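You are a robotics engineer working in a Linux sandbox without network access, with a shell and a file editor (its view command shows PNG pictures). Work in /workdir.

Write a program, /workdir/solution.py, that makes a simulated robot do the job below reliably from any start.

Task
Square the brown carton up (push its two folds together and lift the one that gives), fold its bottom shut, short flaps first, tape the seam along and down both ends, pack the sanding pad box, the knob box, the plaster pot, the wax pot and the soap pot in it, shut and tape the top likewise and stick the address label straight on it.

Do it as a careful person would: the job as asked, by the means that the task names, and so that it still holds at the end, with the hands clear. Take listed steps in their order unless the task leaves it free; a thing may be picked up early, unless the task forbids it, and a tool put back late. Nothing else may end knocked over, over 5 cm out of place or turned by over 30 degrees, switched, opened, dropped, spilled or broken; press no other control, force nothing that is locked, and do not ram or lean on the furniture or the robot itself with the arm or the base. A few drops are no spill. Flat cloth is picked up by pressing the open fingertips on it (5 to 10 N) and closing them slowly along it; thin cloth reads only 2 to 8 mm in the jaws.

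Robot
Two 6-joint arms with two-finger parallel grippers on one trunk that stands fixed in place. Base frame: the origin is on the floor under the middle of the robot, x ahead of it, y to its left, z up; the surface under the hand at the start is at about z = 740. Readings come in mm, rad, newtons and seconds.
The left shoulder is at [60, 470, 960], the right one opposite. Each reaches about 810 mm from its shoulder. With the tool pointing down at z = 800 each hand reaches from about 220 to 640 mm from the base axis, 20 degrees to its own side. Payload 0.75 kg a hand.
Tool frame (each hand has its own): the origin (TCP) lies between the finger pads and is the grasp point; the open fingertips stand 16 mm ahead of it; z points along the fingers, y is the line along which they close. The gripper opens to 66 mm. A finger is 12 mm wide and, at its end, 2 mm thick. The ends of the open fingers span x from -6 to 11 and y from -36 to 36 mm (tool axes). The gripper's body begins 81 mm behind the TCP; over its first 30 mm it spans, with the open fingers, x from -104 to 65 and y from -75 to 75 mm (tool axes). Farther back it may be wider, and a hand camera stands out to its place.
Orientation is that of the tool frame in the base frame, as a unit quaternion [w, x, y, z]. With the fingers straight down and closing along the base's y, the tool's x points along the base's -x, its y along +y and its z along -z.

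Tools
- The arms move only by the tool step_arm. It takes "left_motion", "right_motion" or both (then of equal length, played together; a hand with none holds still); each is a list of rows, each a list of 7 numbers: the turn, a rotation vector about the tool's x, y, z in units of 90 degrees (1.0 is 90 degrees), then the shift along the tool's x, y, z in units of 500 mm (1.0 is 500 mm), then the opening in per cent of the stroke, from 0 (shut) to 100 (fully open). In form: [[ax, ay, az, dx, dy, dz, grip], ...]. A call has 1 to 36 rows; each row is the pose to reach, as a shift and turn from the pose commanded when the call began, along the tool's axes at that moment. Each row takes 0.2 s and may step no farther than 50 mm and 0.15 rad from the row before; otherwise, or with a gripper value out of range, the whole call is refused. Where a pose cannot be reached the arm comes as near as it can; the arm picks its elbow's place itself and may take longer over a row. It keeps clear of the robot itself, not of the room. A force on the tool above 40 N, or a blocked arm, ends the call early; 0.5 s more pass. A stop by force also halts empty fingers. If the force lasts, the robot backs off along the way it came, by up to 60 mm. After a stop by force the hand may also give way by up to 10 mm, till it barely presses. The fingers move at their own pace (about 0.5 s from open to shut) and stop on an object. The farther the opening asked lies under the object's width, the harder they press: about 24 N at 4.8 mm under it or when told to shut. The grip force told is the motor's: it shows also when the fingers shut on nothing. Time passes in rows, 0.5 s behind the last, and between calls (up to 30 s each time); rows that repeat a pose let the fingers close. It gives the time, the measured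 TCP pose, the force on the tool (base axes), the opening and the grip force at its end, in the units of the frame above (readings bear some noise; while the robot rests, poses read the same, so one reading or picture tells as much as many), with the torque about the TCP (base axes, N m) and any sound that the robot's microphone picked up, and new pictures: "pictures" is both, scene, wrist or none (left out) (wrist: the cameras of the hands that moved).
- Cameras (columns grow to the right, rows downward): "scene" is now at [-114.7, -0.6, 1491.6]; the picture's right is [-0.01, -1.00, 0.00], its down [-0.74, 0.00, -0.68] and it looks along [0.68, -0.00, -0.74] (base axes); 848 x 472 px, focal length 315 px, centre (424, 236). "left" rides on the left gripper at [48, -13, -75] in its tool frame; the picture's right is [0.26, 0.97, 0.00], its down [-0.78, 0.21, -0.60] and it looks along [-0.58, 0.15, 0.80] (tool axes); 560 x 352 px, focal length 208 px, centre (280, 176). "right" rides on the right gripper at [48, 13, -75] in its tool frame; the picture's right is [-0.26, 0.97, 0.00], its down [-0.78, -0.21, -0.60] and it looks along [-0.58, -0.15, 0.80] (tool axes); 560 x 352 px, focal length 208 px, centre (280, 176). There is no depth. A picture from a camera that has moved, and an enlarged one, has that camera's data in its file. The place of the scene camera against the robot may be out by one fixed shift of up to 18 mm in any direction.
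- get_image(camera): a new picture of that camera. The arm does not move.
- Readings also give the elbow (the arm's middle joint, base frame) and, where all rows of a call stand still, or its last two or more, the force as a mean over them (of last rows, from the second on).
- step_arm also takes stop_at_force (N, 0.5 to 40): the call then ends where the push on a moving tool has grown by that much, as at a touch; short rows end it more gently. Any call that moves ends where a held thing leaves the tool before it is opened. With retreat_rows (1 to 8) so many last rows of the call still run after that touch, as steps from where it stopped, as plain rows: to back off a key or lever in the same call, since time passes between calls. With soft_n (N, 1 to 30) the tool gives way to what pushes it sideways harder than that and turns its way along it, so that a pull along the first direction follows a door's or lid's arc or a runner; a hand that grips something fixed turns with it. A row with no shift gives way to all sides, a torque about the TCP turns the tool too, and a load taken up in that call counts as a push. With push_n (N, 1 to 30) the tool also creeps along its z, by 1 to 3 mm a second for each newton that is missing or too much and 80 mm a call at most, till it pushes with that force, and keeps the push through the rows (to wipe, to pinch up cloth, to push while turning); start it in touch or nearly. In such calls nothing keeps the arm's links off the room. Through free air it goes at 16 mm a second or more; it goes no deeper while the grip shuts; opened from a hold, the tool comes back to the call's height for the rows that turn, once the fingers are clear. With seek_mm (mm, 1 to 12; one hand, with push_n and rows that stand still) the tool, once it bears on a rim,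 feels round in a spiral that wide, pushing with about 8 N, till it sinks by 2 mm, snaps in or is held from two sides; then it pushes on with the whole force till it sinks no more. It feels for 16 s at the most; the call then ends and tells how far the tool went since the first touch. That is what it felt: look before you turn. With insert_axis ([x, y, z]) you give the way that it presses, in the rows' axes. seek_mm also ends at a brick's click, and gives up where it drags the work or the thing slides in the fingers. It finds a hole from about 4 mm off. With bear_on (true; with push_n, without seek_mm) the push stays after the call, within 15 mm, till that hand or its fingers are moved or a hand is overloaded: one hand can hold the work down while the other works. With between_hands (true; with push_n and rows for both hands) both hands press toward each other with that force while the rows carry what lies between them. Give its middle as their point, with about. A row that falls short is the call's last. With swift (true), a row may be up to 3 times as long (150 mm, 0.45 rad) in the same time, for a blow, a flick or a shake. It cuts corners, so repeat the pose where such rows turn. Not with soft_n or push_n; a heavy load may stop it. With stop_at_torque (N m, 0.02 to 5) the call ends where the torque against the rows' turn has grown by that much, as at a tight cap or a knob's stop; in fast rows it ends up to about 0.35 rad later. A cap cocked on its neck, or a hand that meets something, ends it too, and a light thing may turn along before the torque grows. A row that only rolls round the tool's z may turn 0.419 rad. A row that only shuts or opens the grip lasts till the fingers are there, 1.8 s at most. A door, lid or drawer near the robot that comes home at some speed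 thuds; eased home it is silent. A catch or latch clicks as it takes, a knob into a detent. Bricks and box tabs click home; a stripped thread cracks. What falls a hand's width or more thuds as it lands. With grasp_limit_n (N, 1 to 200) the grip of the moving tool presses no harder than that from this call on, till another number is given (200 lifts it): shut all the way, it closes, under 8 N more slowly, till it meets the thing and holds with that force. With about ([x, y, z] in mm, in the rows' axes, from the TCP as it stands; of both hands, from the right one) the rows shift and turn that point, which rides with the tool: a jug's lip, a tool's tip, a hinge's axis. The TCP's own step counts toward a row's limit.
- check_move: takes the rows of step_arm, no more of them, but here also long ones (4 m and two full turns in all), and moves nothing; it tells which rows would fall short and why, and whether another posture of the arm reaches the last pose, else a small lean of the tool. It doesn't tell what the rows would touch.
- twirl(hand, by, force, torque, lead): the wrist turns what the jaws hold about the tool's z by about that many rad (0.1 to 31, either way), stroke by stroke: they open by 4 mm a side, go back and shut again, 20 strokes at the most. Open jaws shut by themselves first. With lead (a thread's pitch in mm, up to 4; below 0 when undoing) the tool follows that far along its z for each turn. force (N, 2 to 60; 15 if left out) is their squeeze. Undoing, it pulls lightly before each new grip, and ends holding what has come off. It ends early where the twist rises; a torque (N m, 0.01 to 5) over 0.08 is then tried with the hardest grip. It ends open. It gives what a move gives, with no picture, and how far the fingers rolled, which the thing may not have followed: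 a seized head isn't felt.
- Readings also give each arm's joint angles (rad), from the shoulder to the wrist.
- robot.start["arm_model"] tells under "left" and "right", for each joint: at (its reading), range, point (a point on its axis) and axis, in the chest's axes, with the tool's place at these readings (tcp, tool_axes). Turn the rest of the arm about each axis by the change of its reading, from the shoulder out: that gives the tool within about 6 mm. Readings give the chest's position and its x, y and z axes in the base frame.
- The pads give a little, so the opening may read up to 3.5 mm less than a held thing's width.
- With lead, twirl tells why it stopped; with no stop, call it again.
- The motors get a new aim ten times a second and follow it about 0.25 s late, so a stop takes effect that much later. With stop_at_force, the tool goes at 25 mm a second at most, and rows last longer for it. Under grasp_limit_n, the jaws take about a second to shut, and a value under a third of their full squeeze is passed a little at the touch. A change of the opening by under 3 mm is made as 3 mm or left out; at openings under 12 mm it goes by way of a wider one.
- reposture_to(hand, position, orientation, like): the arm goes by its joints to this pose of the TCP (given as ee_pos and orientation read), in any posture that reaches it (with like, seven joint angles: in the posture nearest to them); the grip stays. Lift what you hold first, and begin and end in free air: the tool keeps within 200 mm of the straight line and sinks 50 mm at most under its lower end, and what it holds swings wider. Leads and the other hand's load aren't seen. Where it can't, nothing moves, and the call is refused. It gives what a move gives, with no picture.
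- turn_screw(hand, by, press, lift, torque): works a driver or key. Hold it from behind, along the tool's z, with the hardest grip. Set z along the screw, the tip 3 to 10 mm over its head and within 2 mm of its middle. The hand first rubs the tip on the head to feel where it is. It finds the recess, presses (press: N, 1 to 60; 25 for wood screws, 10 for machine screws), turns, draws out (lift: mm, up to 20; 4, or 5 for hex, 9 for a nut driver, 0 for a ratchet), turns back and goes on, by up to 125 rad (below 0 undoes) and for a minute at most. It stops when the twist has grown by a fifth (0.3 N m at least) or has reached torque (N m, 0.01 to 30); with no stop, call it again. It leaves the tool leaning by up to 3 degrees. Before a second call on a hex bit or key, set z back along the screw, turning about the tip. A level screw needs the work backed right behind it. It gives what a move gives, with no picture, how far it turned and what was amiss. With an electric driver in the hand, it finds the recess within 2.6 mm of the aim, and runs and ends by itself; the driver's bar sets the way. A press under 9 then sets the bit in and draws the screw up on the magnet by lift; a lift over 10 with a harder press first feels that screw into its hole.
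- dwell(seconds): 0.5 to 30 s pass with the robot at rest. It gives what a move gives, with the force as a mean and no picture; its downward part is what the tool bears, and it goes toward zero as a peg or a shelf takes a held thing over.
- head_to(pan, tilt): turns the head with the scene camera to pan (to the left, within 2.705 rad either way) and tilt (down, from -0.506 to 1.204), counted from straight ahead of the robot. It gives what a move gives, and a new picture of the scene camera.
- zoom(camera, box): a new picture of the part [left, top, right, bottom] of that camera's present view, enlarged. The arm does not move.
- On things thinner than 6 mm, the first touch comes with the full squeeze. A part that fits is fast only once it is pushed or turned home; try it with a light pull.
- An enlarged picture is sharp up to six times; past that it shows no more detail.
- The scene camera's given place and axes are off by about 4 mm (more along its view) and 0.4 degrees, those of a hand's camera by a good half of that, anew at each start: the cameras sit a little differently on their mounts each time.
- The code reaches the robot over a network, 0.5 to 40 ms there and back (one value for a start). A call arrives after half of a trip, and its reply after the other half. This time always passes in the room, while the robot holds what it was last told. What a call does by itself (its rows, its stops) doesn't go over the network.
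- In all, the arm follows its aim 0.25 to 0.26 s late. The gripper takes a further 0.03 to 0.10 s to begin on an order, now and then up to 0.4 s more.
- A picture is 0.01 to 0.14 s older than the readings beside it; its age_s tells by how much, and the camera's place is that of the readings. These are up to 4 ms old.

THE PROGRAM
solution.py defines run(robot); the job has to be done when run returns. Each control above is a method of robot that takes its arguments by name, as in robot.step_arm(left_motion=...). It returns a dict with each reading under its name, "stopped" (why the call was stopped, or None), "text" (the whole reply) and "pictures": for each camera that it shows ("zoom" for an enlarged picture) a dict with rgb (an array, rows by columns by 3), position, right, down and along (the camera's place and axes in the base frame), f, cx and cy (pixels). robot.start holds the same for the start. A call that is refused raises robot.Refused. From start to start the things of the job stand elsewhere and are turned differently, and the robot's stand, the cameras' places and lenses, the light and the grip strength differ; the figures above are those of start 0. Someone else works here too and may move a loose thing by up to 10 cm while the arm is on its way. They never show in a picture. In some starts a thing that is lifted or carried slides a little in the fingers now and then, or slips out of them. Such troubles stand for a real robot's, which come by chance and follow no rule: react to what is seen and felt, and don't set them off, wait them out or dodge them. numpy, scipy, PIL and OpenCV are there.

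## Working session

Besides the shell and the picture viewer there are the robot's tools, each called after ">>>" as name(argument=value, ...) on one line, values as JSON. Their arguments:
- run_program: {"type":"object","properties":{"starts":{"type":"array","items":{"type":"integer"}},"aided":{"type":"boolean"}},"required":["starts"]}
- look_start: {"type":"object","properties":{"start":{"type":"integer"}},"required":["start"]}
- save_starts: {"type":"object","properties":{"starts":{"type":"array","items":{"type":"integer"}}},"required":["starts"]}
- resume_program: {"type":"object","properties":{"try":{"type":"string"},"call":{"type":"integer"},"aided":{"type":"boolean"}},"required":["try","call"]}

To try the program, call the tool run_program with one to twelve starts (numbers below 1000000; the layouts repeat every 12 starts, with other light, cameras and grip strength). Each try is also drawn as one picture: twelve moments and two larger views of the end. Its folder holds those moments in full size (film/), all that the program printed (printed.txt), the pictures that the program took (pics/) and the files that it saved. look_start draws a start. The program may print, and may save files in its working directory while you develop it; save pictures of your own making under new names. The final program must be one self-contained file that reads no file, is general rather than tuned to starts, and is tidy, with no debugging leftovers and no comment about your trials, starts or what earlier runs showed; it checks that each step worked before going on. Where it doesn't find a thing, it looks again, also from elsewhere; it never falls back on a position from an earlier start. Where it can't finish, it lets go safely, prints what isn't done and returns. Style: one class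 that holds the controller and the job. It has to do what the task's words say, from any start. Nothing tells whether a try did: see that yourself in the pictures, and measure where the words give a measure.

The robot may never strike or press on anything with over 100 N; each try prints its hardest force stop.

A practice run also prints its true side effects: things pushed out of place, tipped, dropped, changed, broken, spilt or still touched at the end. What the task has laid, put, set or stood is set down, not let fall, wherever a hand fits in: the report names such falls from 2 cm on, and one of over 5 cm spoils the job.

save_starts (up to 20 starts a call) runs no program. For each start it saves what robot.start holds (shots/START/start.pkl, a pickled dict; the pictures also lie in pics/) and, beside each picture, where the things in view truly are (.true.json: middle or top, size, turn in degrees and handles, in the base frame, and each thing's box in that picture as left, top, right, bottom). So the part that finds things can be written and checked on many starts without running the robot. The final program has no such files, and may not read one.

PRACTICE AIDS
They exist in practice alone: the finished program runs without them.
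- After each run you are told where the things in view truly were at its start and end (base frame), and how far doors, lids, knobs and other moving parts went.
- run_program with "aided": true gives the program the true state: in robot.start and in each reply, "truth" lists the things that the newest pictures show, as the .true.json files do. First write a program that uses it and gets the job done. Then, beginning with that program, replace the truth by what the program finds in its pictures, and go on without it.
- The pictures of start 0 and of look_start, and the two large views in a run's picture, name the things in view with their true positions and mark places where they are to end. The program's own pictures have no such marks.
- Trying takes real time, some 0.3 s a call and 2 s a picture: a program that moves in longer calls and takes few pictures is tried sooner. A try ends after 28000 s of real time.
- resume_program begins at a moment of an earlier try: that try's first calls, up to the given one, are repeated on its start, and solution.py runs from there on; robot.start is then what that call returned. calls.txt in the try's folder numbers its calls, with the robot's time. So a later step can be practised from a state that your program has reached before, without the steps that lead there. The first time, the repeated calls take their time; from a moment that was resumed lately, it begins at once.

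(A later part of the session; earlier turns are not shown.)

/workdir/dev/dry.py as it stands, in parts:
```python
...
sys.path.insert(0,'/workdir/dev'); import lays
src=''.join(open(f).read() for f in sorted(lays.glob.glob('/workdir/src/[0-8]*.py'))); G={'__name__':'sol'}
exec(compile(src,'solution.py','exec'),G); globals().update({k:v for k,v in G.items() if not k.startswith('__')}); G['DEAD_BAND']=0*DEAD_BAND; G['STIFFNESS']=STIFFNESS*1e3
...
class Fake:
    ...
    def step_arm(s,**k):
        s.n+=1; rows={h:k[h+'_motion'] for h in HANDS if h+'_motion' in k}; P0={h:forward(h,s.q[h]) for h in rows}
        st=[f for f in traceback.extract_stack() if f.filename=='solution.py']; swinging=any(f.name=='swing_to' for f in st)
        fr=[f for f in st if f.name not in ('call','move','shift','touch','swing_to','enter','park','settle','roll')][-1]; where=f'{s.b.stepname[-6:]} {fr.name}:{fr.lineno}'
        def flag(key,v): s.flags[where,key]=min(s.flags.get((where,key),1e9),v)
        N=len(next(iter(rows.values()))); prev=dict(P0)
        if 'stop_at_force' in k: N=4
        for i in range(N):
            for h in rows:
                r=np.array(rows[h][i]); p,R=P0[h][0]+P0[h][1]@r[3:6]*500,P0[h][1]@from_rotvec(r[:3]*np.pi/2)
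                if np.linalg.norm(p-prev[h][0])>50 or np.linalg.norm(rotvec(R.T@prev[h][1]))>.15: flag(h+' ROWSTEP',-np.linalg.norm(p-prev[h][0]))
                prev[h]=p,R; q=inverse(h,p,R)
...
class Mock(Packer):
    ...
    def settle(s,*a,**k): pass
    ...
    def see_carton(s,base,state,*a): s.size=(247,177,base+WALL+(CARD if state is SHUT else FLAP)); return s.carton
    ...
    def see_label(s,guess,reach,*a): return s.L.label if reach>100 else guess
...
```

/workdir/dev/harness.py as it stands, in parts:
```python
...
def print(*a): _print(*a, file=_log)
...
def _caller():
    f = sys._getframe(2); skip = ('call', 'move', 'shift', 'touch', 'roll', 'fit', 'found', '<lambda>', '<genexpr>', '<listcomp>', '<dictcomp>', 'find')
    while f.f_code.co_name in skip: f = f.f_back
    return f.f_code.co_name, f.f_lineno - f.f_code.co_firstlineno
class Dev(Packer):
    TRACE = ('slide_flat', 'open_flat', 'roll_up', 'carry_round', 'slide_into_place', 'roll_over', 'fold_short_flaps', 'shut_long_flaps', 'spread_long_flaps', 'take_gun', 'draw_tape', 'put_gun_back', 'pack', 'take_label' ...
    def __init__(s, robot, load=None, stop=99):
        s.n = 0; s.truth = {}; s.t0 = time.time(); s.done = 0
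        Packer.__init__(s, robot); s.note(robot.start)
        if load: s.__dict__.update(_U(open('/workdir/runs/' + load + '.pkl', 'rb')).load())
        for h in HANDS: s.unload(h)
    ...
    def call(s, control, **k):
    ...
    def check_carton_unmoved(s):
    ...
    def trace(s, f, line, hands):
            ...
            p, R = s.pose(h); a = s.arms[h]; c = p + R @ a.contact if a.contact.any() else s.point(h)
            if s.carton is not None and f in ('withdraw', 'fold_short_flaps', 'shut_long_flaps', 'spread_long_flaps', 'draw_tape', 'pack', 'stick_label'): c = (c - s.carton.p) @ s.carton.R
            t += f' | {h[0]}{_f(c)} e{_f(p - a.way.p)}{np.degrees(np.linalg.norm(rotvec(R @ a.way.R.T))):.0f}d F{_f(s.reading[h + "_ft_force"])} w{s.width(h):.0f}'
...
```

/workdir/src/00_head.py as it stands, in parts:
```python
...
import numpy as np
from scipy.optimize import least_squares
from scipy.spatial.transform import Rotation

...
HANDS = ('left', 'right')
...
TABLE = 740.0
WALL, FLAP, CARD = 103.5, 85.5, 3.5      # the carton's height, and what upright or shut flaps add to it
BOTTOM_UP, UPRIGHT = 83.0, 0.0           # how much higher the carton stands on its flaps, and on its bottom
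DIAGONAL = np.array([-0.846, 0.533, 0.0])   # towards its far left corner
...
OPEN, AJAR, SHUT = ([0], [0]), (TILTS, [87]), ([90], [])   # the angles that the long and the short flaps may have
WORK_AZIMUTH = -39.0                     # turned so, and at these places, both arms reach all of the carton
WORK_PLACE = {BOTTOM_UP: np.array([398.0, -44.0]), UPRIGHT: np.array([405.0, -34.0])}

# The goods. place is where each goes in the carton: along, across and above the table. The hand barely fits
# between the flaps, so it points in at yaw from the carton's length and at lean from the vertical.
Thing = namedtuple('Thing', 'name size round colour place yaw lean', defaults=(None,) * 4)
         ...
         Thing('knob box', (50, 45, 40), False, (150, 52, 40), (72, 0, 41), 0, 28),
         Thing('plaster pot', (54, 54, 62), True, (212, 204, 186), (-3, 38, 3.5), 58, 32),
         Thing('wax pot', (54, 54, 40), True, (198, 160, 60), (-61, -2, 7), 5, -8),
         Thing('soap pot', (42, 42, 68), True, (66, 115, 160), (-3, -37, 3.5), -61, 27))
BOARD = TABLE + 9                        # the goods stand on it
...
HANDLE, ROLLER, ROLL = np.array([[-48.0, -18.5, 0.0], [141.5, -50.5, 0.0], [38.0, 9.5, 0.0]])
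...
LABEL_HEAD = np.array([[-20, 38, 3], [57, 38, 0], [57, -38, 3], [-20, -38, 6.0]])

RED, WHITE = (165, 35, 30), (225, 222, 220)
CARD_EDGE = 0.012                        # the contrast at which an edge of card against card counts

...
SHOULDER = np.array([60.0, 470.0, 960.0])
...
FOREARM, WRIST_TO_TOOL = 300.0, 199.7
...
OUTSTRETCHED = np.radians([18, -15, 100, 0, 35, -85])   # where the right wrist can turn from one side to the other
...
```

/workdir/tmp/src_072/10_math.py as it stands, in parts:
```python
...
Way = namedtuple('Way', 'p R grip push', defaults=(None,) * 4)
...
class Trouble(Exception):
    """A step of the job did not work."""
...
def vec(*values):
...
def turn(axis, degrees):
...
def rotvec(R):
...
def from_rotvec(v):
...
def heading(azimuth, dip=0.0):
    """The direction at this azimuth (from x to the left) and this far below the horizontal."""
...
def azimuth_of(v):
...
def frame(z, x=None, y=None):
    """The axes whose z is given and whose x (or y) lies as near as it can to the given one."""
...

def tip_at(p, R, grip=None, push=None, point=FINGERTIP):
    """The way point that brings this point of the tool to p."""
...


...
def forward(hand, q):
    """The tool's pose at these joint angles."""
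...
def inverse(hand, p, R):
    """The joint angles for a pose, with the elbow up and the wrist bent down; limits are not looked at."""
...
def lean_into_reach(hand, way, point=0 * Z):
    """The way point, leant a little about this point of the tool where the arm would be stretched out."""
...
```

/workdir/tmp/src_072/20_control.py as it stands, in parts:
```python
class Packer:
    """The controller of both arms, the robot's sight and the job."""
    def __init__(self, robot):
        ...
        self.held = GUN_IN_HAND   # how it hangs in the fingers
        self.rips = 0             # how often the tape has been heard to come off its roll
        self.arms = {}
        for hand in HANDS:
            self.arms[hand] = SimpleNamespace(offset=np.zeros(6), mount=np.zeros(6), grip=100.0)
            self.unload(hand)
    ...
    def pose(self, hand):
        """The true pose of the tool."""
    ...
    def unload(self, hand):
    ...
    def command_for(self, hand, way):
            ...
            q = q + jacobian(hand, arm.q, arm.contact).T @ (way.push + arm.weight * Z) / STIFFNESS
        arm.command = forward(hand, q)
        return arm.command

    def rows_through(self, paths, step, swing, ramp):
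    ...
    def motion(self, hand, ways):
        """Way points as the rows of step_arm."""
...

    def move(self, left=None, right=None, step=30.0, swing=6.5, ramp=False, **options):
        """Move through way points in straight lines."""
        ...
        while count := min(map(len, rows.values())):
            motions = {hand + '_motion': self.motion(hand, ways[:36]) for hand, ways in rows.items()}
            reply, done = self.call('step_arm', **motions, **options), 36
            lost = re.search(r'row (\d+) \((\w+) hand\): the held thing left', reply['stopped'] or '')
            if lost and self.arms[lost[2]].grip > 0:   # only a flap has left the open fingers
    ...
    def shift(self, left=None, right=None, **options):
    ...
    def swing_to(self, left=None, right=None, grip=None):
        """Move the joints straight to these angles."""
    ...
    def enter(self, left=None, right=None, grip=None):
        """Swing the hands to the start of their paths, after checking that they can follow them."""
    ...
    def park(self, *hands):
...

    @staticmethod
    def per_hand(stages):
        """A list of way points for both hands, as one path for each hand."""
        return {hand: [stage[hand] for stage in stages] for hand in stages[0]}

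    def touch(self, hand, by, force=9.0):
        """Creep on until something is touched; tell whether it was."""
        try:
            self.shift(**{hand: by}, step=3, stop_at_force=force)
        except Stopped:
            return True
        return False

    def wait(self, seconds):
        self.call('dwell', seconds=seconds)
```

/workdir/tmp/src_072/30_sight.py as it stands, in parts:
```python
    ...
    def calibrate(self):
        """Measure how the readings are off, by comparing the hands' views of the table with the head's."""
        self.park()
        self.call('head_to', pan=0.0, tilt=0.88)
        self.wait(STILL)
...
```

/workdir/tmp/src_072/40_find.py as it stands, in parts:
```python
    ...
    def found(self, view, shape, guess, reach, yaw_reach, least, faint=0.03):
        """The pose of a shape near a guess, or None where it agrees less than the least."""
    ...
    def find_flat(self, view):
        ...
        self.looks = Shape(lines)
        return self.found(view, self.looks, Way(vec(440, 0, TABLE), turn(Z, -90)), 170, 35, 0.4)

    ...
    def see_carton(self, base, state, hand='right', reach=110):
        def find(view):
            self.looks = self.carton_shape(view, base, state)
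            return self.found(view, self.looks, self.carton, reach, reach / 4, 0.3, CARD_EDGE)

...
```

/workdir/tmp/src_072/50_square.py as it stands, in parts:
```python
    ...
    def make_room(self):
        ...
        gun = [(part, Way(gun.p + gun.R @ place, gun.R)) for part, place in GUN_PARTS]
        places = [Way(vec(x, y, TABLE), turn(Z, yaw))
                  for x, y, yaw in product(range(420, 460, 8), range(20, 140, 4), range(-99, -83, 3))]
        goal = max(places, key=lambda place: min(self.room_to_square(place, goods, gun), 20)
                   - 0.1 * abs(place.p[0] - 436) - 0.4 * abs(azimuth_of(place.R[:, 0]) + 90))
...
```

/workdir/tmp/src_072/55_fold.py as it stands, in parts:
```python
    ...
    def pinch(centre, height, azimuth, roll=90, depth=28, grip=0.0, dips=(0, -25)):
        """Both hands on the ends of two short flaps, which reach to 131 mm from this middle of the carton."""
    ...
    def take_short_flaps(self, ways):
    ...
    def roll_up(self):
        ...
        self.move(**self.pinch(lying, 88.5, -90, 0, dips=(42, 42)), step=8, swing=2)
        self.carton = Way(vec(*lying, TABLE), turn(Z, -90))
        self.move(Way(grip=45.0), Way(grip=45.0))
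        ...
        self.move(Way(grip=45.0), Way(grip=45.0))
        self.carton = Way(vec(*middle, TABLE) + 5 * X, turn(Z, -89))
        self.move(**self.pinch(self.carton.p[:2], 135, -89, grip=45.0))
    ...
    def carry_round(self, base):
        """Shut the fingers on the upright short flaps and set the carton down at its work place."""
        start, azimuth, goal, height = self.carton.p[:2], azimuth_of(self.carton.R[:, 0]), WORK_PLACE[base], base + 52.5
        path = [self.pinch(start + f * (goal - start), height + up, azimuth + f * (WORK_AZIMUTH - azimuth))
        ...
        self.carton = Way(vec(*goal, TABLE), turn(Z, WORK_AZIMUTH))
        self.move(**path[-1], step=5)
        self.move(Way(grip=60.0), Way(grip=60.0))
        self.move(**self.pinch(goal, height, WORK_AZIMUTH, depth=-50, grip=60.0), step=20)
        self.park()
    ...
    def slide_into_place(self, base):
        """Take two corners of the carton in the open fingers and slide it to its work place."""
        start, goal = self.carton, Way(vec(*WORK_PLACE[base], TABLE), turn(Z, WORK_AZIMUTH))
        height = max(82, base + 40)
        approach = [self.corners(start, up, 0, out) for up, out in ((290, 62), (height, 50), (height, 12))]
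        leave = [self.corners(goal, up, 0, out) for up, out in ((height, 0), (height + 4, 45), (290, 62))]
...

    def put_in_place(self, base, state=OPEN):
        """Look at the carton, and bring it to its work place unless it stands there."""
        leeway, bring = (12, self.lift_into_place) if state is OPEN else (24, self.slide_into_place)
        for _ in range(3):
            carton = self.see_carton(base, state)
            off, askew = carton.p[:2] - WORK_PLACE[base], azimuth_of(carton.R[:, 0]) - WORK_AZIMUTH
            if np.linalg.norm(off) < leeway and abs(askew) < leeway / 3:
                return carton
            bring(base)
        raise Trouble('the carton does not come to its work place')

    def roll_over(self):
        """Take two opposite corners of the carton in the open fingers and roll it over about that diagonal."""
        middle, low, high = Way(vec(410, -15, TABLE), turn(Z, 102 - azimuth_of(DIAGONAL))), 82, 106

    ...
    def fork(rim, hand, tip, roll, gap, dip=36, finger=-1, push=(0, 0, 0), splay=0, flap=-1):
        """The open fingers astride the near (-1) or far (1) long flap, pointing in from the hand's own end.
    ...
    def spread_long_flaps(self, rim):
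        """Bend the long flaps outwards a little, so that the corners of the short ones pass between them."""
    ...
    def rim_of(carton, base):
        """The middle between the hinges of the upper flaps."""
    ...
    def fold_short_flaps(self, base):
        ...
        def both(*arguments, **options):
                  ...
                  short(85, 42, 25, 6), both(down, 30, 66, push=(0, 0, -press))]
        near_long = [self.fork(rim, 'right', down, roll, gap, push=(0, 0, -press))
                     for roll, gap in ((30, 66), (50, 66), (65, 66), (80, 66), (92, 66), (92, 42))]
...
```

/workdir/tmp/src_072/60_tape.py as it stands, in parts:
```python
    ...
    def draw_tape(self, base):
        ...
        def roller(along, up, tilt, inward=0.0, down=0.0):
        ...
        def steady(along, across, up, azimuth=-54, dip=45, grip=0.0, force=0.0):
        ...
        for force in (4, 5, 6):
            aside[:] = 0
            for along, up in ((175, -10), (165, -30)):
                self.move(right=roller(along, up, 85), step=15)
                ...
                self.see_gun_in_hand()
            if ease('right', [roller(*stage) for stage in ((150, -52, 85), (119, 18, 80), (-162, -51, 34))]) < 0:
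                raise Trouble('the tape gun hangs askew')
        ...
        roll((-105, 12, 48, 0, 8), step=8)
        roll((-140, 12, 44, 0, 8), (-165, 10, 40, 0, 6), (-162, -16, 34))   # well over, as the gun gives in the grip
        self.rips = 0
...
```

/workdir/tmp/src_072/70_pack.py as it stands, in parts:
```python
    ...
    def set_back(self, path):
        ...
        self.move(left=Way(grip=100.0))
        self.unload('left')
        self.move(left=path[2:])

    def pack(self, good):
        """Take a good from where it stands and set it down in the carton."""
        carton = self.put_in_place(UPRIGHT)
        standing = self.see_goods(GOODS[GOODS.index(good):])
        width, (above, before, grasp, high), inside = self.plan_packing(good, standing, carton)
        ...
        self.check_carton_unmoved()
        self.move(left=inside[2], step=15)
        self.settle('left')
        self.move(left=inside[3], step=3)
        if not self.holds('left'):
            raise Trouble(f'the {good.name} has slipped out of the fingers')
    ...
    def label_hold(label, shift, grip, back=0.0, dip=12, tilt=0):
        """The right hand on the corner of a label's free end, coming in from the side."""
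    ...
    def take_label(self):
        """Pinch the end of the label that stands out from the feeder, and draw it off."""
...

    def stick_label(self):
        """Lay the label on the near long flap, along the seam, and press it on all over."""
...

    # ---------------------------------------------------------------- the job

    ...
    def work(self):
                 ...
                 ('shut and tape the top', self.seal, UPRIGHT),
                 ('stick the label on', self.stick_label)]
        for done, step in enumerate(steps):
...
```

```bash
cd /workdir; awk '/== step 13/,0' runs/072_start42/log.txt | grep -E "shut_long|see carton|held|Trying|STOPPED" | head -28 | cut -c1-215
```

```text
[592] see carton (398,-39)-40.7 0.46  | true (399,-37)-41.0
[594] shut_long_flaps:18 | l(-57,106,161) e(-0,-2,-2)1d F(2,-1,2) w0 | r(-23,-93,158) e(1,-0,-7)1d F(1,0,2) w0 || (455,30,792)-41/90 bb90 bt33 fb90 ft-1.4 lt83 lw88 rt88
[599] unmoved shut_long_flaps 0.38 0.38
[600] shut_long_flaps:21 | l(-59,99,166) e(3,4,-0)0d F(1,1,-4) w0 | r(-22,-26,110) e(0,-4,2)1d F(-8,-12,18) w0 || (458,33,792)-42/90 bb90 bt90 ft3.6 lb90 lt90 lw88 rt90
[602] shut_long_flaps:22 | l(-58,53,150) e(-2,-2,4)1d F(2,4,7) w0 || (458,33,792)-42/90 bb90 bt90 ft45 lb90 lt90 lw88 rt90
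[604] shut_long_flaps:23 | l(-59,34,108) e(2,4,-0)1d F(-1,2,12) w0 || (458,34,792)-42/90 bb90 bt90 ft90 lb90 lt90 lw88 rt90
[606] shut_long_flaps:24 | l(-56,40,108) e(10,9,2)1d F(-1,7,11) w0 || (458,34,792)-42/90 bb90 bt90 ft90 lb90 lt90 lw88 rt90
[608] shut_long_flaps:25 | l(-51,18,111) e(12,12,2)2d F(-5,11,16) w52 || (459,34,792)-42/90 bb90 bt90 ft90 lb90 lt90 lw88 rt90
[610] shut_long_flaps:26 | l(-54,5,110) e(5,2,6)1d F(0,-2,16) w52 | r(-22,-24,110) e(1,-2,2)1d F(-4,-5,10) w0 || (459,34,792)-42/90 bb90 bt90 ft90 lb90 lt90 lw88 rt90
[612] shut_long_flaps:27 | r(-8,-72,179) e(2,-0,1)1d F(4,4,-2) w0 || (459,34,792)-42/90 bb90 bt90 fb90 ft90 lb90 lt90 lw88
[614] shut_long_flaps:28 | r(42,-161,231) e(1,0,3)0d F(4,3,0) w0 || (459,34,792)-42/90 bb90 bt90 fb90 ft90 lb90 lt90 lw88
[617] see carton (401,-33)-41.5 0.47  | true (402,-32)-42.0
[647] held 50.0 (44,-18,45) 0.78 | true 51.0 (42,-13,45)
[651] held 50.0 (44,-18,45) 0.78 | true 51.1 (42,-13,44)
Trying to shut and tape the top: the tape gun hangs askew.
[676] see carton (409,-36)-41.8 0.42  | true (401,-30)-42.0
[678] shut_long_flaps:18 | l(-59,105,161) e(-2,-1,-2)1d F(1,-1,2) w0 | r(-25,-94,158) e(-1,0,-6)2d F(-0,1,2) w0 || (459,34,792)-42/90 bb90 bt53 fb90 ft53 lt89 lw88 rt89
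[683] unmoved shut_long_flaps 0.35 0.35
[684] shut_long_flaps:21 | l(-58,96,167) e(2,2,0)0d F(3,-2,-2) w0 | r(-24,-26,110) e(-2,-2,2)1d F(-7,-10,16) w0 || (463,37,792)-43/90 bb90 bt90 ft53 lb90 lt90 lw88 rt90
[686] shut_long_flaps:22 | l(-62,38,145) e(-15,-10,-1)2d F(1,-1,3) w0 || (463,37,792)-43/90 bb90 bt90 ft56 lb90 lt90 lw88 rt90
[688] shut_long_flaps:23 | l(-62,30,108) e(-3,2,-0)1d F(-2,0,14) w0 || (463,37,792)-43/90 bb90 bt90 fb90 ft90 lb90 lt90 lw88
[690] shut_long_flaps:24 | l(-58,35,108) e(6,7,2)1d F(-3,8,12) w0 || (463,37,792)-43/90 bb90 bt90 fb90 ft90 lb90 lt90 lw88
[692] shut_long_flaps:25 | l(-51,12,111) e(8,8,2)2d F(-6,10,18) w52 || (464,38,792)-44/90 bb90 bt90 fb90 ft90 lb90 lt90 lw88
[694] shut_long_flaps:26 | l(-52,4,110) e(5,0,6)1d F(-0,-1,16) w52 | r(-24,-23,111) e(-0,0,3)1d F(-2,-2,7) w0 || (464,38,792)-44/90 bb90 bt90 fb90 ft90 lb90 lt90 lw88
[696] shut_long_flaps:27 | r(-10,-74,178) e(-1,-0,-0)0d F(4,4,-2) w0 || (464,38,792)-44/90 bt90 fb90 ft90 lb90 lt90 lw88 rt90
[698] shut_long_flaps:28 | r(41,-162,232) e(-2,0,4)1d F(4,4,-1) w0 || (464,38,792)-44/90 bt90 fb90 ft90 lb90 lt90 lw88 rt90
[701] see carton (404,-29)-42.6 0.46  | true (406,-27)-44.0
[731] held 48.3 (46,-18,39) 0.78 | true 48.7 (46,-13,39)
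```

```bash
cd /workdir; cat > tmp/r1.py <<'E'
import glob,numpy as np
src=''.join(open(f).read() for f in sorted(glob.glob('/workdir/src/[0-8]*.py'))); exec(src)
def gunway(held,roller,travel,tilt):
    s,c=np.sin(np.radians(tilt)),np.cos(np.radians(tilt)); R=np.c_[-s*Z-c*travel,c*Z-s*travel,np.cross(Z,travel)]@held.R.T
    return tip_at(roller,R,None,None,held.p+held.R@ROLLER)
def H(piv,p): return Way(vec(*p),turn(Y,-piv)@np.diag([1.,-1,-1]))
helds=[H(47.5,(47,-18,31)),H(50,(44,-18,45))]
def span(w): return np.linalg.norm(w.p-w.R[:,2]*WRIST_TO_TOOL-SHOULDER*vec(1,-1,1))
for base in (83,0):
  print('base',base)
  for place in ((398,-44),(405,-34),(405,-60),(420,-60),(390,-70)):
    o=''
    for yaw in (-43,-39,-35,-31,-27):
        R=turn(Z,yaw); P=vec(*place,TABLE+base+WALL+2); o+=f' |{yaw}:'
        for a,u,t in ((-135,-51,34),(-135,-51,40),(-165,10,40),(150,-52,85)):
            o+=' %3.0f'%max(span(gunway(h,P+R@vec(a,0,u),-R[:,0],t)) for h in helds)
    print(place,o)
E
python tmp/r1.py
```

```text
base 83
(398, -44)  |-43: 636 625 665 512 |-39: 610 601 640 523 |-35: 584 576 615 534 |-31: 558 551 590 546 |-27: 531 525 564 557
(405, -34)  |-43: 645 634 674 522 |-39: 619 610 649 533 |-35: 593 585 624 544 |-31: 566 559 598 555 |-27: 539 534 572 567
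(405, -60)  |-43: 620 609 649 510 |-39: 594 585 625 521 |-35: 568 560 600 532 |-31: 541 535 574 544 |-27: 514 509 549 556
(420, -60)  |-43: 619 609 649 521 |-39: 593 584 624 532 |-35: 567 559 598 544 |-31: 540 534 572 555 |-27: 512 508 546 567
(390, -70)  |-43: 611 600 641 495 |-39: 586 576 617 506 |-35: 560 552 593 517 |-31: 534 527 567 528 |-27: 507 502 542 540
base 0
(398, -44)  |-43: 622 607 641 473 |-39: 596 582 615 485 |-35: 569 557 589 496 |-31: 542 531 562 509 |-27: 514 504 535 521
(405, -34)  |-43: 632 617 650 483 |-39: 605 592 624 495 |-35: 578 566 598 507 |-31: 551 540 571 519 |-27: 523 513 543 532
(405, -60)  |-43: 606 591 624 471 |-39: 580 566 599 483 |-35: 553 540 573 495 |-31: 525 514 546 507 |-27: 498 487 519 520
(420, -60)  |-43: 605 591 624 483 |-39: 578 565 598 495 |-35: 551 539 571 507 |-31: 524 513 544 519 |-27: 495 486 517 532
(390, -70)  |-43: 597 582 616 454 |-39: 571 557 591 466 |-35: 545 532 565 478 |-31: 518 506 539 490 |-27: 490 480 512 503
```

```bash
cd /workdir; grep -l "slide_into_place" runs/0[67]*/log.txt | tr '\n' ' '; echo; for f in $(grep -l "slide_into_place" runs/07*/log.txt | head -4); do echo $f; grep -B1 -A1 "slide_into_place" $f | grep -E "slide_into|see carton|Trying" | head -10 | cut -c1-190; done
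```

```text
runs/069_start18/log.txt runs/070_start24/log.txt runs/070_start25/log.txt runs/070_start27/log.txt runs/070_start28/log.txt runs/072_start35/log.txt runs/072_start36/log.txt 
runs/070_start24/log.txt
[400] see carton (383,-7)-24.2 0.56  | true (385,-11)-24.0 [90 90 85 85]
[402] slide_into_place:7 | l(291,133,863) e(2,-2,-0)1d F(1,-1,2) w66 | r(477,-147,862) e(-0,1,-1)0d F(1,-0,2) w66 || (350,-90,876)-24/90 lb90 lw89 rb90
[404] slide_into_place:8 | l(312,105,860) e(2,2,-3)1d F(-3,3,2) w66 | r(454,-116,857) e(-2,1,-6)1d F(8,3,-4) w66 || (350,-90,876)-24/90 fb90 lb90 lw89 rb90
[407] slide_into_place:10 | l(316,94,861) e(-0,1,-2)1d F(-4,8,2) w66 | r(450,-107,865) e(0,-0,1)0d F(9,-1,-3) w66 || (346,-88,876)-23/90 fb90 lb90 lw88 rb90
[409] slide_into_place:11 | l(355,70,860) e(-4,0,-3)1d F(-7,9,3) w66 | r(437,-156,865) e(0,1,2)1d F(7,-2,-3) w66 || (341,-114,877)-37/90 fb90 lb90 lw88 rb90
[411] slide_into_place:13 | l(342,111,866) e(-3,-1,-1)1d F(4,-3,-3) w66 | r(450,-202,870) e(-1,-2,3)0d F(-1,1,-2) w66 || (341,-114,876)-37/90 lb90 lw88 rb90
[413] slide_into_place:14 | l(335,130,1025) e(-4,1,-5)1d F(-0,-1,-4) w66 | r(455,-218,1030) e(-1,-2,0)0d F(0,-0,-3) w66 || (341,-114,876)-37/90 bb90 fb90 lb90 lw88 rb90
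[416] see carton (397,-45)-36.7 0.55  | true (396,-46)-37.0 [90 90 85 85]
[815] see carton (428,-13)-32.7 0.44  | true (429,-16)-34.0 [35  5 85 90]
[817] slide_into_place:7 | l(353,138,822) e(-3,-2,-0)0d F(-2,3,3) w66 | r(501,-167,822) e(1,0,-0)0d F(2,-1,1) w66 || (478,56,792)-34/90 lb90 lt82 lw88 rb90 rt88
runs/070_start25/log.txt
[297] see carton (383,-21)-33.8 0.49  | true (382,-22)-33.0 
[299] slide_into_place:7 | l(314,137,862) e(1,2,-1)1d F(1,0,2) w66 | r(450,-175,863) e(-2,1,0)0d F(1,-0,2) w66 || (334,-94,876)-33/90 lb90 lw89 rb90
[301] slide_into_place:8 | l(327,102,861) e(-2,2,-2)1d F(-2,3,1) w66 | r(433,-140,860) e(-3,1,-3)1d F(5,1,-2) w66 || (334,-94,876)-33/90 fb89 lb90 lw89 rb90
[304] slide_into_place:10 | l(334,89,863) e(-0,0,-0)1d F(-5,9,4) w66 | r(433,-132,863) e(1,-2,1)0d F(8,-5,-2) w66 || (333,-92,876)-33/90 fb89 lb90 lw89 rb90
[306] slide_into_place:11 | l(358,71,862) e(-1,1,-1)1d F(-7,8,3) w66 | r(438,-159,864) e(1,-1,1)0d F(8,-3,-3) w66 || (341,-110,876)-38/90 fb89 lb90 lw89 rb90
[308] slide_into_place:13 | l(346,112,868) e(1,-0,1)0d F(3,-4,-3) w66 | r(451,-201,867) e(-0,-1,0)0d F(-1,1,-2) w66 || (341,-111,876)-38/90 lb90 lw89 rb90
[310] slide_into_place:14 | l(337,129,1029) e(-2,1,-1)1d F(0,-1,-4) w66 | r(456,-218,1028) e(-1,-2,-2)1d F(0,1,-3) w66 || (341,-111,876)-38/90 bb90 fb89 lb90 lw89 rb90
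[313] see carton (401,-45)-37.9 0.48  | true (395,-43)-38.0 
runs/070_start27/log.txt
[299] see carton (409,98)-56.5 0.45  | true (406,97)-56.0 [60 45 90 90]
[301] slide_into_place:7 | l(404,264,863) e(-1,-4,-0)1d F(1,2,2) w66 | r(413,-73,863) e(0,-1,-0)1d F(1,2,3) w66 || (334,48,876)-56/90 lb88 lw90 rb87
[303] slide_into_place:8 | l(404,228,862) e(-2,-2,-1)2d F(-3,2,2) w66 | r(411,-34,860) e(-1,-1,-3)1d F(-4,-3,1) w66 || (334,48,876)-56/90 ft1.1 lb88 lw90 rb87
[307] slide_into_place:10 | l(407,217,862) e(1,-1,-1)0d F(-6,7,1) w66 | r(413,-24,863) e(2,-2,-0)1d F(-2,-7,3) w66 || (332,47,876)-55/90 fb51 lb88 lw89 rb88
[309] slide_into_place:11 | l(358,71,861) e(-1,2,-1)1d F(-7,8,1) w66 | r(435,-154,866) e(-1,3,3)0d F(-4,-6,1) w66 || (336,-109,879)-38/90 bb51 lb88 lw89 rb88
[311] slide_into_place:13 | l(346,112,869) e(1,0,2)1d F(4,-3,-3) w66 | r(451,-199,871) e(-0,1,4)1d F(-2,-0,-1) w66 || (336,-110,876)-38/90 lb88 lw89 rb88
[313] slide_into_place:14 | l(340,131,1031) e(0,3,1)0d F(-0,-1,-4) w66 | r(453,-216,1032) e(-3,0,2)1d F(0,-1,-4) w66 || (336,-110,876)-38/90 bb51 fb51 lb88 lw89 rb88
[316] see carton (394,-38)-38.4 0.45  | true (391,-43)-38.0 [85 85 85 85]
[844] see carton (374,0)-37.2 0.45  | true (368,-0)-39.0 [85 90 85 40]
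[846] slide_into_place:7 | l(310,158,822) e(-3,-1,0)1d F(-1,2,3) w66 | r(432,-160,825) e(-1,-1,3)1d F(1,-1,2) w66 || (423,67,792)-39/90 bt89 lb90 lt90 lw88 rt90
runs/070_start28/log.txt
[296] see carton (402,-14)-32.5 0.48  | true (408,-18)-32.0 
[298] slide_into_place:7 | l(329,140,863) e(-0,-0,0)0d F(1,-0,2) w66 | r(476,-169,861) e(1,-2,-2)0d F(1,0,2) w66 || (361,-92,876)-32/90 fb90 lb90 lw89 rb90
[300] slide_into_place:8 | l(345,107,862) e(-1,2,-1)0d F(-3,3,0) w66 | r(457,-134,859) e(-1,-0,-4)1d F(7,3,-3) w66 || (361,-92,876)-32/90 fb90 lb90 lw89 rb90
[303] slide_into_place:10 | l(351,97,861) e(0,3,-2)1d F(-6,9,5) w66 | r(456,-126,862) e(2,-3,-1)1d F(8,-4,-2) w66 || (361,-90,876)-31/90 fb90 lb90 lw89 rb90
[305] slide_into_place:11 | l(359,72,861) e(-0,3,-2)1d F(-7,11,4) w66 | r(440,-160,863) e(3,-3,-0)1d F(9,-4,-4) w66 || (350,-114,877)-37/90 fb90 lb90 lw89 rb90
[307] slide_into_place:13 | l(345,111,866) e(0,-1,-1)0d F(4,-3,-3) w66 | r(449,-200,865) e(-2,-0,-2)0d F(-1,-1,-4) w66 || (349,-114,876)-38/90 lb90 lw89 rb90
[309] slide_into_place:14 | l(336,130,1028) e(-3,2,-2)0d F(-1,-1,-4) w66 | r(456,-218,1028) e(-1,-1,-2)0d F(0,1,-3) w66 || (349,-114,876)-38/90 bb90 fb90 lb90 lw89 rb90
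[312] see carton (399,-44)-37.2 0.48  | true (402,-46)-38.0 
```

```bash
cd /workdir; cat > tmp/r2.py <<'E'
import glob,numpy as np
src=''.join(open(f).read() for f in sorted(glob.glob('/workdir/src/[0-8]*.py'))); exec(src)
def span(w): return np.linalg.norm(w.p-w.R[:,2]*WRIST_TO_TOOL-SHOULDER*vec(1,-1,1))
for base,place in ((83,(398,-44)),(0,(405,-34))):
  for yaw,dx in ((-39,0),(-35,10)):
    rim=Packer.rim_of(Way(vec(*place,TABLE)+dx*X,turn(Z,yaw)),base); o=''
    for name,a,k in (('s0',((-26,47,128),5,66),dict(splay=7)),('s1',((-20,47,55),10,66),dict(splay=8)),('down',((38,47,-3),30,66),{}),('n92',((38,47,-3),92,42),{}),('n12',((12,47,-3),92,26),{}),('l0',((32,52,10),25,66),{}),('l1',((-25,56,42),20,66),{}),('l2',((-35,60,125),10,66),{}),('l2s',((-30,60,125),10,66),dict(splay=8))):
        w=Packer.fork(rim,'right',*a,**k); q=inverse('right',*lean_into_reach('right',w)[:2]) if span(w)<640 else np.zeros(6); o+=f' {name} {span(w):.0f}/{np.degrees(q[4]):.0f}'
    print(base,yaw,o)
E
python tmp/r2.py; grep -E "fold_short|spread" runs/072_start36/log.txt | head -12 | cut -c1-220
```

```text
83 -39  s0 591/117 s1 562/106 down 545/101 n92 572/105 n12 584/109 l0 554/104 l1 591/117 l2 624/116 l2s 600/117
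83 -35  s0 620/115 s1 591/115 down 571/108 n92 597/113 n12 611/111 l0 580/111 l1 620/114 l2 652/0 l2s 628/111
0 -39  s0 574/108 s1 554/99 down 546/95 n92 573/99 n12 586/103 l0 553/97 l1 586/109 l2 608/115 l2s 584/109
0 -35  s0 604/114 s1 585/107 down 573/102 n92 598/107 n12 613/105 l0 580/105 l1 616/110 l2 638/114 l2s 613/110
[149] unmoved spread_long_flaps 0.38 0.38
[150] spread_long_flaps:6 | l(-1,84,250) e(-3,-2,-4)1d F(0,-0,2) w36 | r(-2,-87,253) e(-2,1,-0)0d F(0,-0,2) w36 || (339,-117,876)-36/90 fb1.2 lw87
[155] spread_long_flaps:8 | l(-2,106,255) e(-12,-13,3)2d F(3,-10,-0) w37 | r(-1,-121,250) e(0,2,-2)1d F(8,8,0) w37 || (335,-123,877)-40/90 bb-8 fb-7 lw92
[157] spread_long_flaps:9 | l(0,95,319) e(3,3,-2)0d F(0,-0,-4) w36 | r(1,-92,318) e(-0,-2,-3)1d F(-2,-2,-3) w36 || (339,-116,876)-42/90 bb-1.4 fb-1.4 lw93
[159] fold_short_flaps:20 | l(-132,-68,247) e(1,1,2)0d F(-1,-1,2) w66 | r(132,-68,240) e(1,1,-6)0d F(13,4,0) w66 || (339,-116,876)-42/90 bb-1.4 fb-1.4 lw93
[162] fold_short_flaps:22 | l(-70,-60,194) e(5,4,-2)1d F(2,-3,16) w64 | r(69,-71,191) e(-5,-1,-5)3d F(-6,-2,13) w65 || (341,-116,876)-41/90 bb-1.4 fb5 lb107 lw90 rb109
[164] fold_short_flaps:23 | r(59,-41,203) e(-11,4,3)4d F(-1,1,20) w48 || (345,-112,876)-41/90 bb-1.4 fb55 lb107 lw90 rb93
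[167] fold_short_flaps:25 | r(70,-73,190) e(-6,-3,-5)4d F(3,2,10) w64 || (346,-111,876)-41/90 bb-1.4 fb31 lb107 lw90 rb109
[169] fold_short_flaps:26 | l(-136,-57,238) e(4,1,1)1d F(1,-6,-1) w66 | r(138,-60,245) e(-1,-0,8)0d F(-7,-3,-3) w66 || (346,-111,876)-39/90 bb-1.4 fb30 lb88 lw88 rb82
[171] fold_short_flaps:27 | l(-152,-55,314) e(1,2,-2)1d F(0,-1,-4) w66 | r(152,-55,318) e(-0,-0,2)1d F(-4,-1,0) w66 || (346,-111,876)-39/90 bb-1.4 fb30 lb88 lw88 rb82
[173] fold_short_flaps:28 | l(-217,-18,339) e(-1,0,3)1d F(1,-6,0) w66 | r(169,-130,338) e(-0,-1,2)0d F(11,2,3) w66 || (346,-111,876)-39/90 bb-1.4 fb30 lb88 lw88 rb82
```

```bash
cd /workdir; cat > tmp/ed1.py <<'E'
import sys; sys.path.insert(0,'dev'); from ed import *
S("from scipy.optimize import least_squares\n","")
B("WORK_AZIMUTH = -39.0","\n# The goods.","""# Where both arms reach all of the carton (x, y, azimuth): while it is open, and once its short flaps are down.
OPEN_PLACE = {BOTTOM_UP: (398.0, -44.0, -39.0), UPRIGHT: (405.0, -34.0, -39.0)}
SHUT_PLACE = (406.0, -40.0, -32.0)
""")
S("(-3, 38, 3.5), 58, 32)","(-8, 43, 3.5), 66, 34)")
S("(-3, -37, 3.5), -61, 27)","(-7, -40, 3.5), -68, 30)")
S("(-61, -2, 7), 5, -8)","(-64, -2, 7), 5, -8)")
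S("""def tip_at(""",'''def standing_at(x, y, azimuth):
    """The pose of a thing on the table."""
    return Way(vec(x, y, TABLE), turn(Z, azimuth))


def tip_at(''')
# control
S("""        arm.command = forward(hand, q)
        return arm.command
""","""        (p0, R0), (p, R) = arm.command, forward(hand, q)
        spin = rotvec(R0.T @ R)
        share = 1 / max(1, np.linalg.norm(p - p0) / 49, np.linalg.norm(spin) / 0.148)   # what one row may step
        arm.command = p0 + share * (p - p0), R0 @ from_rotvec(share * spin)
        return arm.command
""")
S("""    def move(self, left=None""",'''    def play(self, rows, options):
        """One call of step_arm; where it cannot be made, the arms keep their old aims."""
        before = {hand: dict(vars(self.arms[hand])) for hand in rows}
        try:
            motions = {hand + '_motion': self.motion(hand, ways[:36]) for hand, ways in rows.items()}
            return self.call('step_arm', **motions, **options)
        except (Trouble, self.robot.Refused):
            for hand, state in before.items():
                vars(self.arms[hand]).update(state)
            raise

    def move(self, left=None''')
S("""            motions = {hand + '_motion': self.motion(hand, ways[:36]) for hand, ways in rows.items()}
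            reply, done = self.call('step_arm', **motions, **options), 36
""","""            reply, done = self.play(rows, options), 36
""")
S("""        self.rips = 0             # how often the tape has been heard to come off its roll
""","""        self.rips = 0             # how often the tape has been heard to come off its roll
        self.packed = set()       # the goods that stand in the carton
        self.label = None         # where the label lies on the carton
""")
S("self.found(view, self.looks, self.carton, reach, reach / 4, 0.3, CARD_EDGE)","self.found(view, self.looks, self.carton, reach, reach / 4, 0.3 if hand else 0.2, CARD_EDGE)")
# places
B("        start, azimuth, goal, height = self.carton.p[:2]","        self.move(**path[-1], step=5)","""        start, goal, height = vec(*self.carton.p[:2], azimuth_of(self.carton.R[:, 0])), OPEN_PLACE[base], base + 52.5
        places = [*np.linspace(start, goal, 5), goal]
        path = [self.pinch(place[:2], height + up, place[2]) for place, up in zip(places, (12, 12, 12, 12, 12, -1))]
        self.take_short_flaps(self.pinch(start[:2], height, start[2]))
        self.move(**self.per_hand(path[:-1]), step=20, swing=5)
        self.carton = standing_at(*goal)
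""")
S("self.pinch(goal, height, WORK_AZIMUTH, depth=-50","self.pinch(goal[:2], height, goal[2], depth=-50")
S("self.carton = Way(vec(*lying, TABLE), turn(Z, -90))","self.carton = standing_at(*lying, -90)")
S("self.carton = Way(vec(*middle, TABLE) + 5 * X, turn(Z, -89))","self.carton = standing_at(*middle + (5, 0), -89)")
S("""        start, goal = self.carton, Way(vec(*WORK_PLACE[base], TABLE), turn(Z, WORK_AZIMUTH))
        height = max(82, base + 40)
""","""        start, goal, height = self.carton, standing_at(*SHUT_PLACE), max(82, base + 40)
""")
B("    def put_in_place(","        raise Trouble('the carton does not come",'''    def put_in_place(self, base, state=OPEN):
        """Look at the carton, and bring it to its work place unless it stands there."""
        place, leeway, bring = ((OPEN_PLACE[base], 12, self.lift_into_place) if state is OPEN
                                else (SHUT_PLACE, 16, self.slide_into_place))
        for _ in range(4):
            carton = self.see_carton(base, state)
            if np.linalg.norm(carton.p[:2] - place[:2]) < leeway and abs(azimuth_of(carton.R[:, 0]) - place[2]) < 4:
                return carton
            bring(base)
''')
S("Way(vec(410, -15, TABLE), turn(Z, 102 - azimuth_of(DIAGONAL))), 82","standing_at(410, -15, 102 - azimuth_of(DIAGONAL)), 82")
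S("Way(vec(440, 0, TABLE), turn(Z, -90))","standing_at(440, 0, -90)")
S("""        places = [Way(vec(x, y, TABLE), turn(Z, yaw))
                  for x, y, yaw in product(range(420, 460, 8), range(20, 140, 4), range(-99, -83, 3))]
""","""        places = [standing_at(*place) for place in product(range(420, 460, 8), range(20, 140, 4), range(-99, -83, 3))]
""")
# fold
B("        near_long = [self.fork(","        self.park()\n        self.see_carton(base, AJAR)","""        # The right outer finger rolls over the long flap; then the inner fingers make way for it at the ends.
        over = [self.fork(rim, 'right', down, roll, gap, push=(0, 0, -press))
                for roll, gap in ((50, 66), (65, 66), (80, 66), (92, 66), (92, 46))]
        ends = [self.fork(rim, hand, (11, 47, 2), roll, gap, push=(0, 0, -8))
                for hand, roll, gap in (('left', 30, 66), ('right', 92, 22))]
        back = [self.fork(rim, 'right', (11, 47, 9), roll, gap)
                for roll, gap in ((92, 30), (92, 66), (70, 66), (50, 66), (30, 66))]
        leave = [both(tip, roll, 66, splay=splay)
                 for tip, roll, splay in (((11, 50, 10), 25, 0), ((-25, 56, 42), 20, 4), ((-28, 60, 125), 10, 8))]
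        self.spread_long_flaps(rim)
        self.move(**self.per_hand(shorts[:2]))
        self.settle(*HANDS, within=2.5)
        self.move(**self.per_hand(shorts[2:]), step=10)
        self.move(right=over, swing=4, ramp=True)
        self.move(*ends, step=3, ramp=True)
        self.wait(15)
        self.move(right=back, step=8, swing=5, ramp=True)
        self.move(**self.per_hand(leave[:2]), step=10)
        self.move(**leave[2], step=20)
        self.shift(vec(-30, 70, 20), vec(-30, -70, 20))
""")
# tape
S("(-162, -51, 34))]) < 0","(-162, -51, 37))]) < 0")
B("        roll((-140, 12, 44, 0, 8), (-165","        aside[:] = 0\n        self.move(left=steady(-10, 90","""        roll((-140, 12, 44, 0, 8), (-165, 10, 40, 0, 6))   # well over the edge, as the gun gives in the grip
        for along in (-162, -155):
            roll((along, -12, 37), steer=Y + Z)
        for up in (-12, -23, -33, -42):
            roll((-135.5, up, 37, 5), steer=Y + Z)
        roll((-135.5, -42, 58, 3), step=5)
        self.move(right=[roller(-175, -32, 65), roller(-210, 12, 74)], step=10)
""")
# pack
B("    def pack(self, good):","        standing = self.see_goods",'''    def lower_into_carton(self, over, low):
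        """Lower the held good almost to its place; where it meets another, try a little to the side. Tell how far."""
        for aside in (0 * X, -9 * X, 9 * Y, -9 * Y) @ self.carton.R.T:
            self.move(left=Way(over.p + aside, over.R), step=20)
            self.move(left=Way(low.p + aside, low.R), step=12)
            if self.pose('left')[0][2] < low.p[2] + 12:
                self.settle('left')
                return aside
        raise Trouble('there is no room in the carton')

    def pack(self, good):
        """Take a good from where it stands and set it down in the carton."""
        if good in self.packed:
            return
        carton = self.put_in_place(UPRIGHT)
''')
S("""        self.move(left=inside[2], step=15)
        self.settle('left')
        self.move(left=inside[3], step=3)
""","""        aside = self.lower_into_carton(*inside[1:3])
        self.move(left=Way(inside[3].p + aside), step=3)
""")
S("""        self.unload('left')
        self.move(left=inside[1], step=15)
""","""        self.unload('left')
        self.packed.add(good)
        self.move(left=Way(inside[1].p + aside), step=15)
""")
# label
B("    def stick_label(self):","    # ---------------------------------------------------------------- the job",'''    @staticmethod
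    def press_on(label, along, across, up=0.0, force=0.0):
        """The shut left fingers on a point of the label."""
        R = label.R @ frame(heading(-25, 55), y=-heading(-25))
        return tip_at(label.p + label.R @ vec(along, across, up), R, 0.0, -force * Z)

    def dabs(self, label, points):
        """A way that presses on these points of the label, one after the other."""
        return [self.press_on(label, *point, up, force)
                for point in points for up, force in ((9, 0), (0, 0), (0, 4), (0, 4), (9, 0))]

    def lay_label(self):
        """Hold the label over the near long flap, along the seam, and stick its head end down."""
        if self.label:
            return
        carton = self.put_in_place(UPRIGHT, SHUT)
        aim = place = Way(carton.p + carton.R @ LABEL_PLACE, carton.R)

        def hold(up, grip=0.0, back=0.0, dip=10, tilt=0):
            return self.label_hold(aim, (1, 7, up), grip, back, dip, tilt)

        self.take_label()
        self.swing_to(right=OUTSTRETCHED)
        self.enter(right=[hold(120, dip=4, tilt=10), hold(8)])
        self.move(right=hold(40, dip=4, tilt=10))
        self.settle('right')
        self.check_carton_unmoved()
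        for _ in range(3):
            self.move(right=[hold(18, dip=6, tilt=6), hold(8)], step=4)
            self.settle('right')
            seen = self.see_label(place, 30, LABEL_HEAD, None)
            askew = place.R @ seen.R.T
            if np.linalg.norm(seen.p - place.p) < 8 and abs(azimuth_of(askew[:, 0])) < 2:
                break
            aim = Way(place.p + askew @ (aim.p - seen.p), askew @ aim.R)
        self.enter(left=[self.press_on(place, 0, 22, 110), self.press_on(place, 48, 22)], grip=0.0)
        self.move(left=self.press_on(place, 0, 22, 12))
        self.settle('left')
        self.unload('right')
        self.label = place
        self.move(left=self.dabs(place, ((0, 22), (24, 22), (44, 22), (44, 0), (24, 0), (5, 5)))[:-1], step=10)
        self.move(right=hold(13, 20.0), ramp=True, step=2)
        self.move(right=hold(13, 20.0, 28, 16), step=5)
        self.move(right=[hold(50, 20.0, 28, 22), hold(120, 20.0, 28, 22)])
        self.park('right')
        self.move(left=[self.press_on(place, 5, 5, up) for up in (9, 110)], step=20)
        self.park('left')

    def see_label_on_carton(self):
        carton = self.put_in_place(UPRIGHT, SHUT)
        return self.see_label(Way(carton.p + carton.R @ LABEL_PLACE, carton.R), 30)

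    def press_label(self):
        """Press the label on all over, from its stuck end on."""
        label = self.see_label_on_carton()
        rows = [list(product([along], (30, 10, -10, -30)[::(-1) ** row])) for row, along in enumerate(range(48, -49, -16))]
        self.enter(left=[self.press_on(label, 48, 30, up) for up in (110, 0)], grip=0.0)
        self.move(left=self.press_on(label, 48, 30, 12))
        self.settle('left')
        self.check_carton_unmoved()
        self.move(left=self.dabs(label, sum(rows, [])), step=21)
        self.shift(left=110 * Z)
        self.park('left')
        label = self.see_label_on_carton()
        if abs(azimuth_of(self.carton.R.T @ label.R[:, 0])) > 8:
            print('The label is not straight.')

''')
S("""                 ('stick the label on', self.stick_label)]""","""                 ('lay the label on the carton', self.lay_label),
                 ('press the label on', self.press_label)]""")
S("""
RED, WHITE =""","""LABEL_PLACE = np.array([0, -42, WALL + 2])   # on the carton, beside the tape

RED, WHITE =""")
S("        self.label = None         # where the label lies on the carton\n","        self.labelled = False     # whether the label sticks to the carton\n")
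S("        if self.label:\n","        if self.labelled:\n")
S("        self.label = place\n","        self.labelled = True\n")
E
python tmp/ed1.py && sed -i "s/'take_label', 'stick_label')/'take_label', 'lay_label', 'press_label', 'lower_into_carton')/; s/'pack', 'stick_label'): c/'pack', 'lay_label', 'press_label', 'lower_into_carton'): c/; s/skip = ('call', /skip = ('call', 'play', /" dev/harness.py && sed -i "s/not in ('call','move'/not in ('call','play','move'/" dev/dry.py && grep -n "WORK_" src/*.py; python dev/dry.py 2>&1 | cut -c1-150
```

```text
0    goal [420.  96.] -87 t 862 calls 309
1    goal [436. 116.] -93 t 860 calls 309
2    goal [436.  96.] -96 t 863 calls 309
3    goal [436. 116.] -90 t 862 calls 309
4    goal [428.  64.] -93 t 857 calls 309
5    goal [428. 104.] -90 t 861 calls 309
6    goal [436.  92.] -90 t 860 calls 309
7    goal [420.  68.] -93 t 865 calls 309
8    goal [436. 128.] -90 t 866 calls 309
9    goal [420.  52.] -96 t 876 calls 309
10    goal [436.  96.] -96 t 861 calls 309
11    goal [428.  76.] -96 t 859 calls 309
tom up roll_up:987 left deck 0:16 4:22 5:22 7:16 9:17
tom up take_short_flaps:971 left deck 12x 0:16
tom up roll_up:989 left deck 0:21 7:19 9:19
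tom up roll_up:992 left deck 12x 0:20
tom up roll_up:992 right deck 12x 0:20
tom up take_short_flaps:971 right deck 12x 9:6
bottom shut_long_flaps:1208 HANDS 12x 0:14
bottom draw_tape:1298 right leaflet swing 0:14
ad box pack:1438 left soap pot 9x 1:-1
he top shut_long_flaps:1208 HANDS 12x 0:14
he top draw_tape:1298 right leaflet swing 12x 6:-6
carton lay_label:1520 right deck 12x 0:22
carton lay_label:1524 right deck 12x 0:11
carton lay_label:1539 HANDS 12x 0:1
tom up roll_up:987 right deck 8x 9:6
tom up roll_up:989 right deck 2:17 4:17 7:12 9:7 10:17 11:11
ad box pack:1438 left plaster pot 4:-2 5:-2 9:-6
carton take_label:1483 right deck 5:20 9:10 10:10
carton take_label:1485 right deck 5:21 9:10 10:11
carton take_label:1491 right deck 5:22 9:9 10:14
bottom take_gun:1235 right feeder 6:3
bottom put_gun_back:1273 right feeder 6:4
he top take_gun:1235 right feeder 6:3
he top put_gun_back:1273 right feeder 6:4
ad box pack:1438 left limit5 7:0.03 10:0.05
ad box pack:1440 left limit5 7:0.03 10:0.06
ad box pack:1444 left jump 7:-0.67 10:-0.64
ad box pack:1444 left limit5 7:0.03 10:0.04
bottom take_gun:1248 right limit6 9:0.04
bottom take_gun:1249 right limit6 9:0.05
bottom put_gun_back:1265 right limit6 9:0.04
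bottom put_gun_back:1266 right limit6 9:0.04
bottom put_gun_back:1268 right limit6 9:0.04
bottom put_gun_back:1270 right limit6 9:0.04
ob box pack:1432 left limit6 9:0.04
ob box pack:1433 left limit6 9:0.02
ob box pack:1438 left limit6 9:0.01
ob box pack:1440 left limit6 9:0.01
ob box pack:1444 left limit6 9:0.02
he top take_gun:1248 right limit6 9:0.04
he top take_gun:1249 right limit6 9:0.05
he top put_gun_back:1265 right limit6 9:0.04
he top put_gun_back:1266 right limit6 9:0.04
he top put_gun_back:1268 right limit6 9:0.04
he top put_gun_back:1270 right limit6 9:0.04
carton take_label:1489 right deck 9:11 10:17
```

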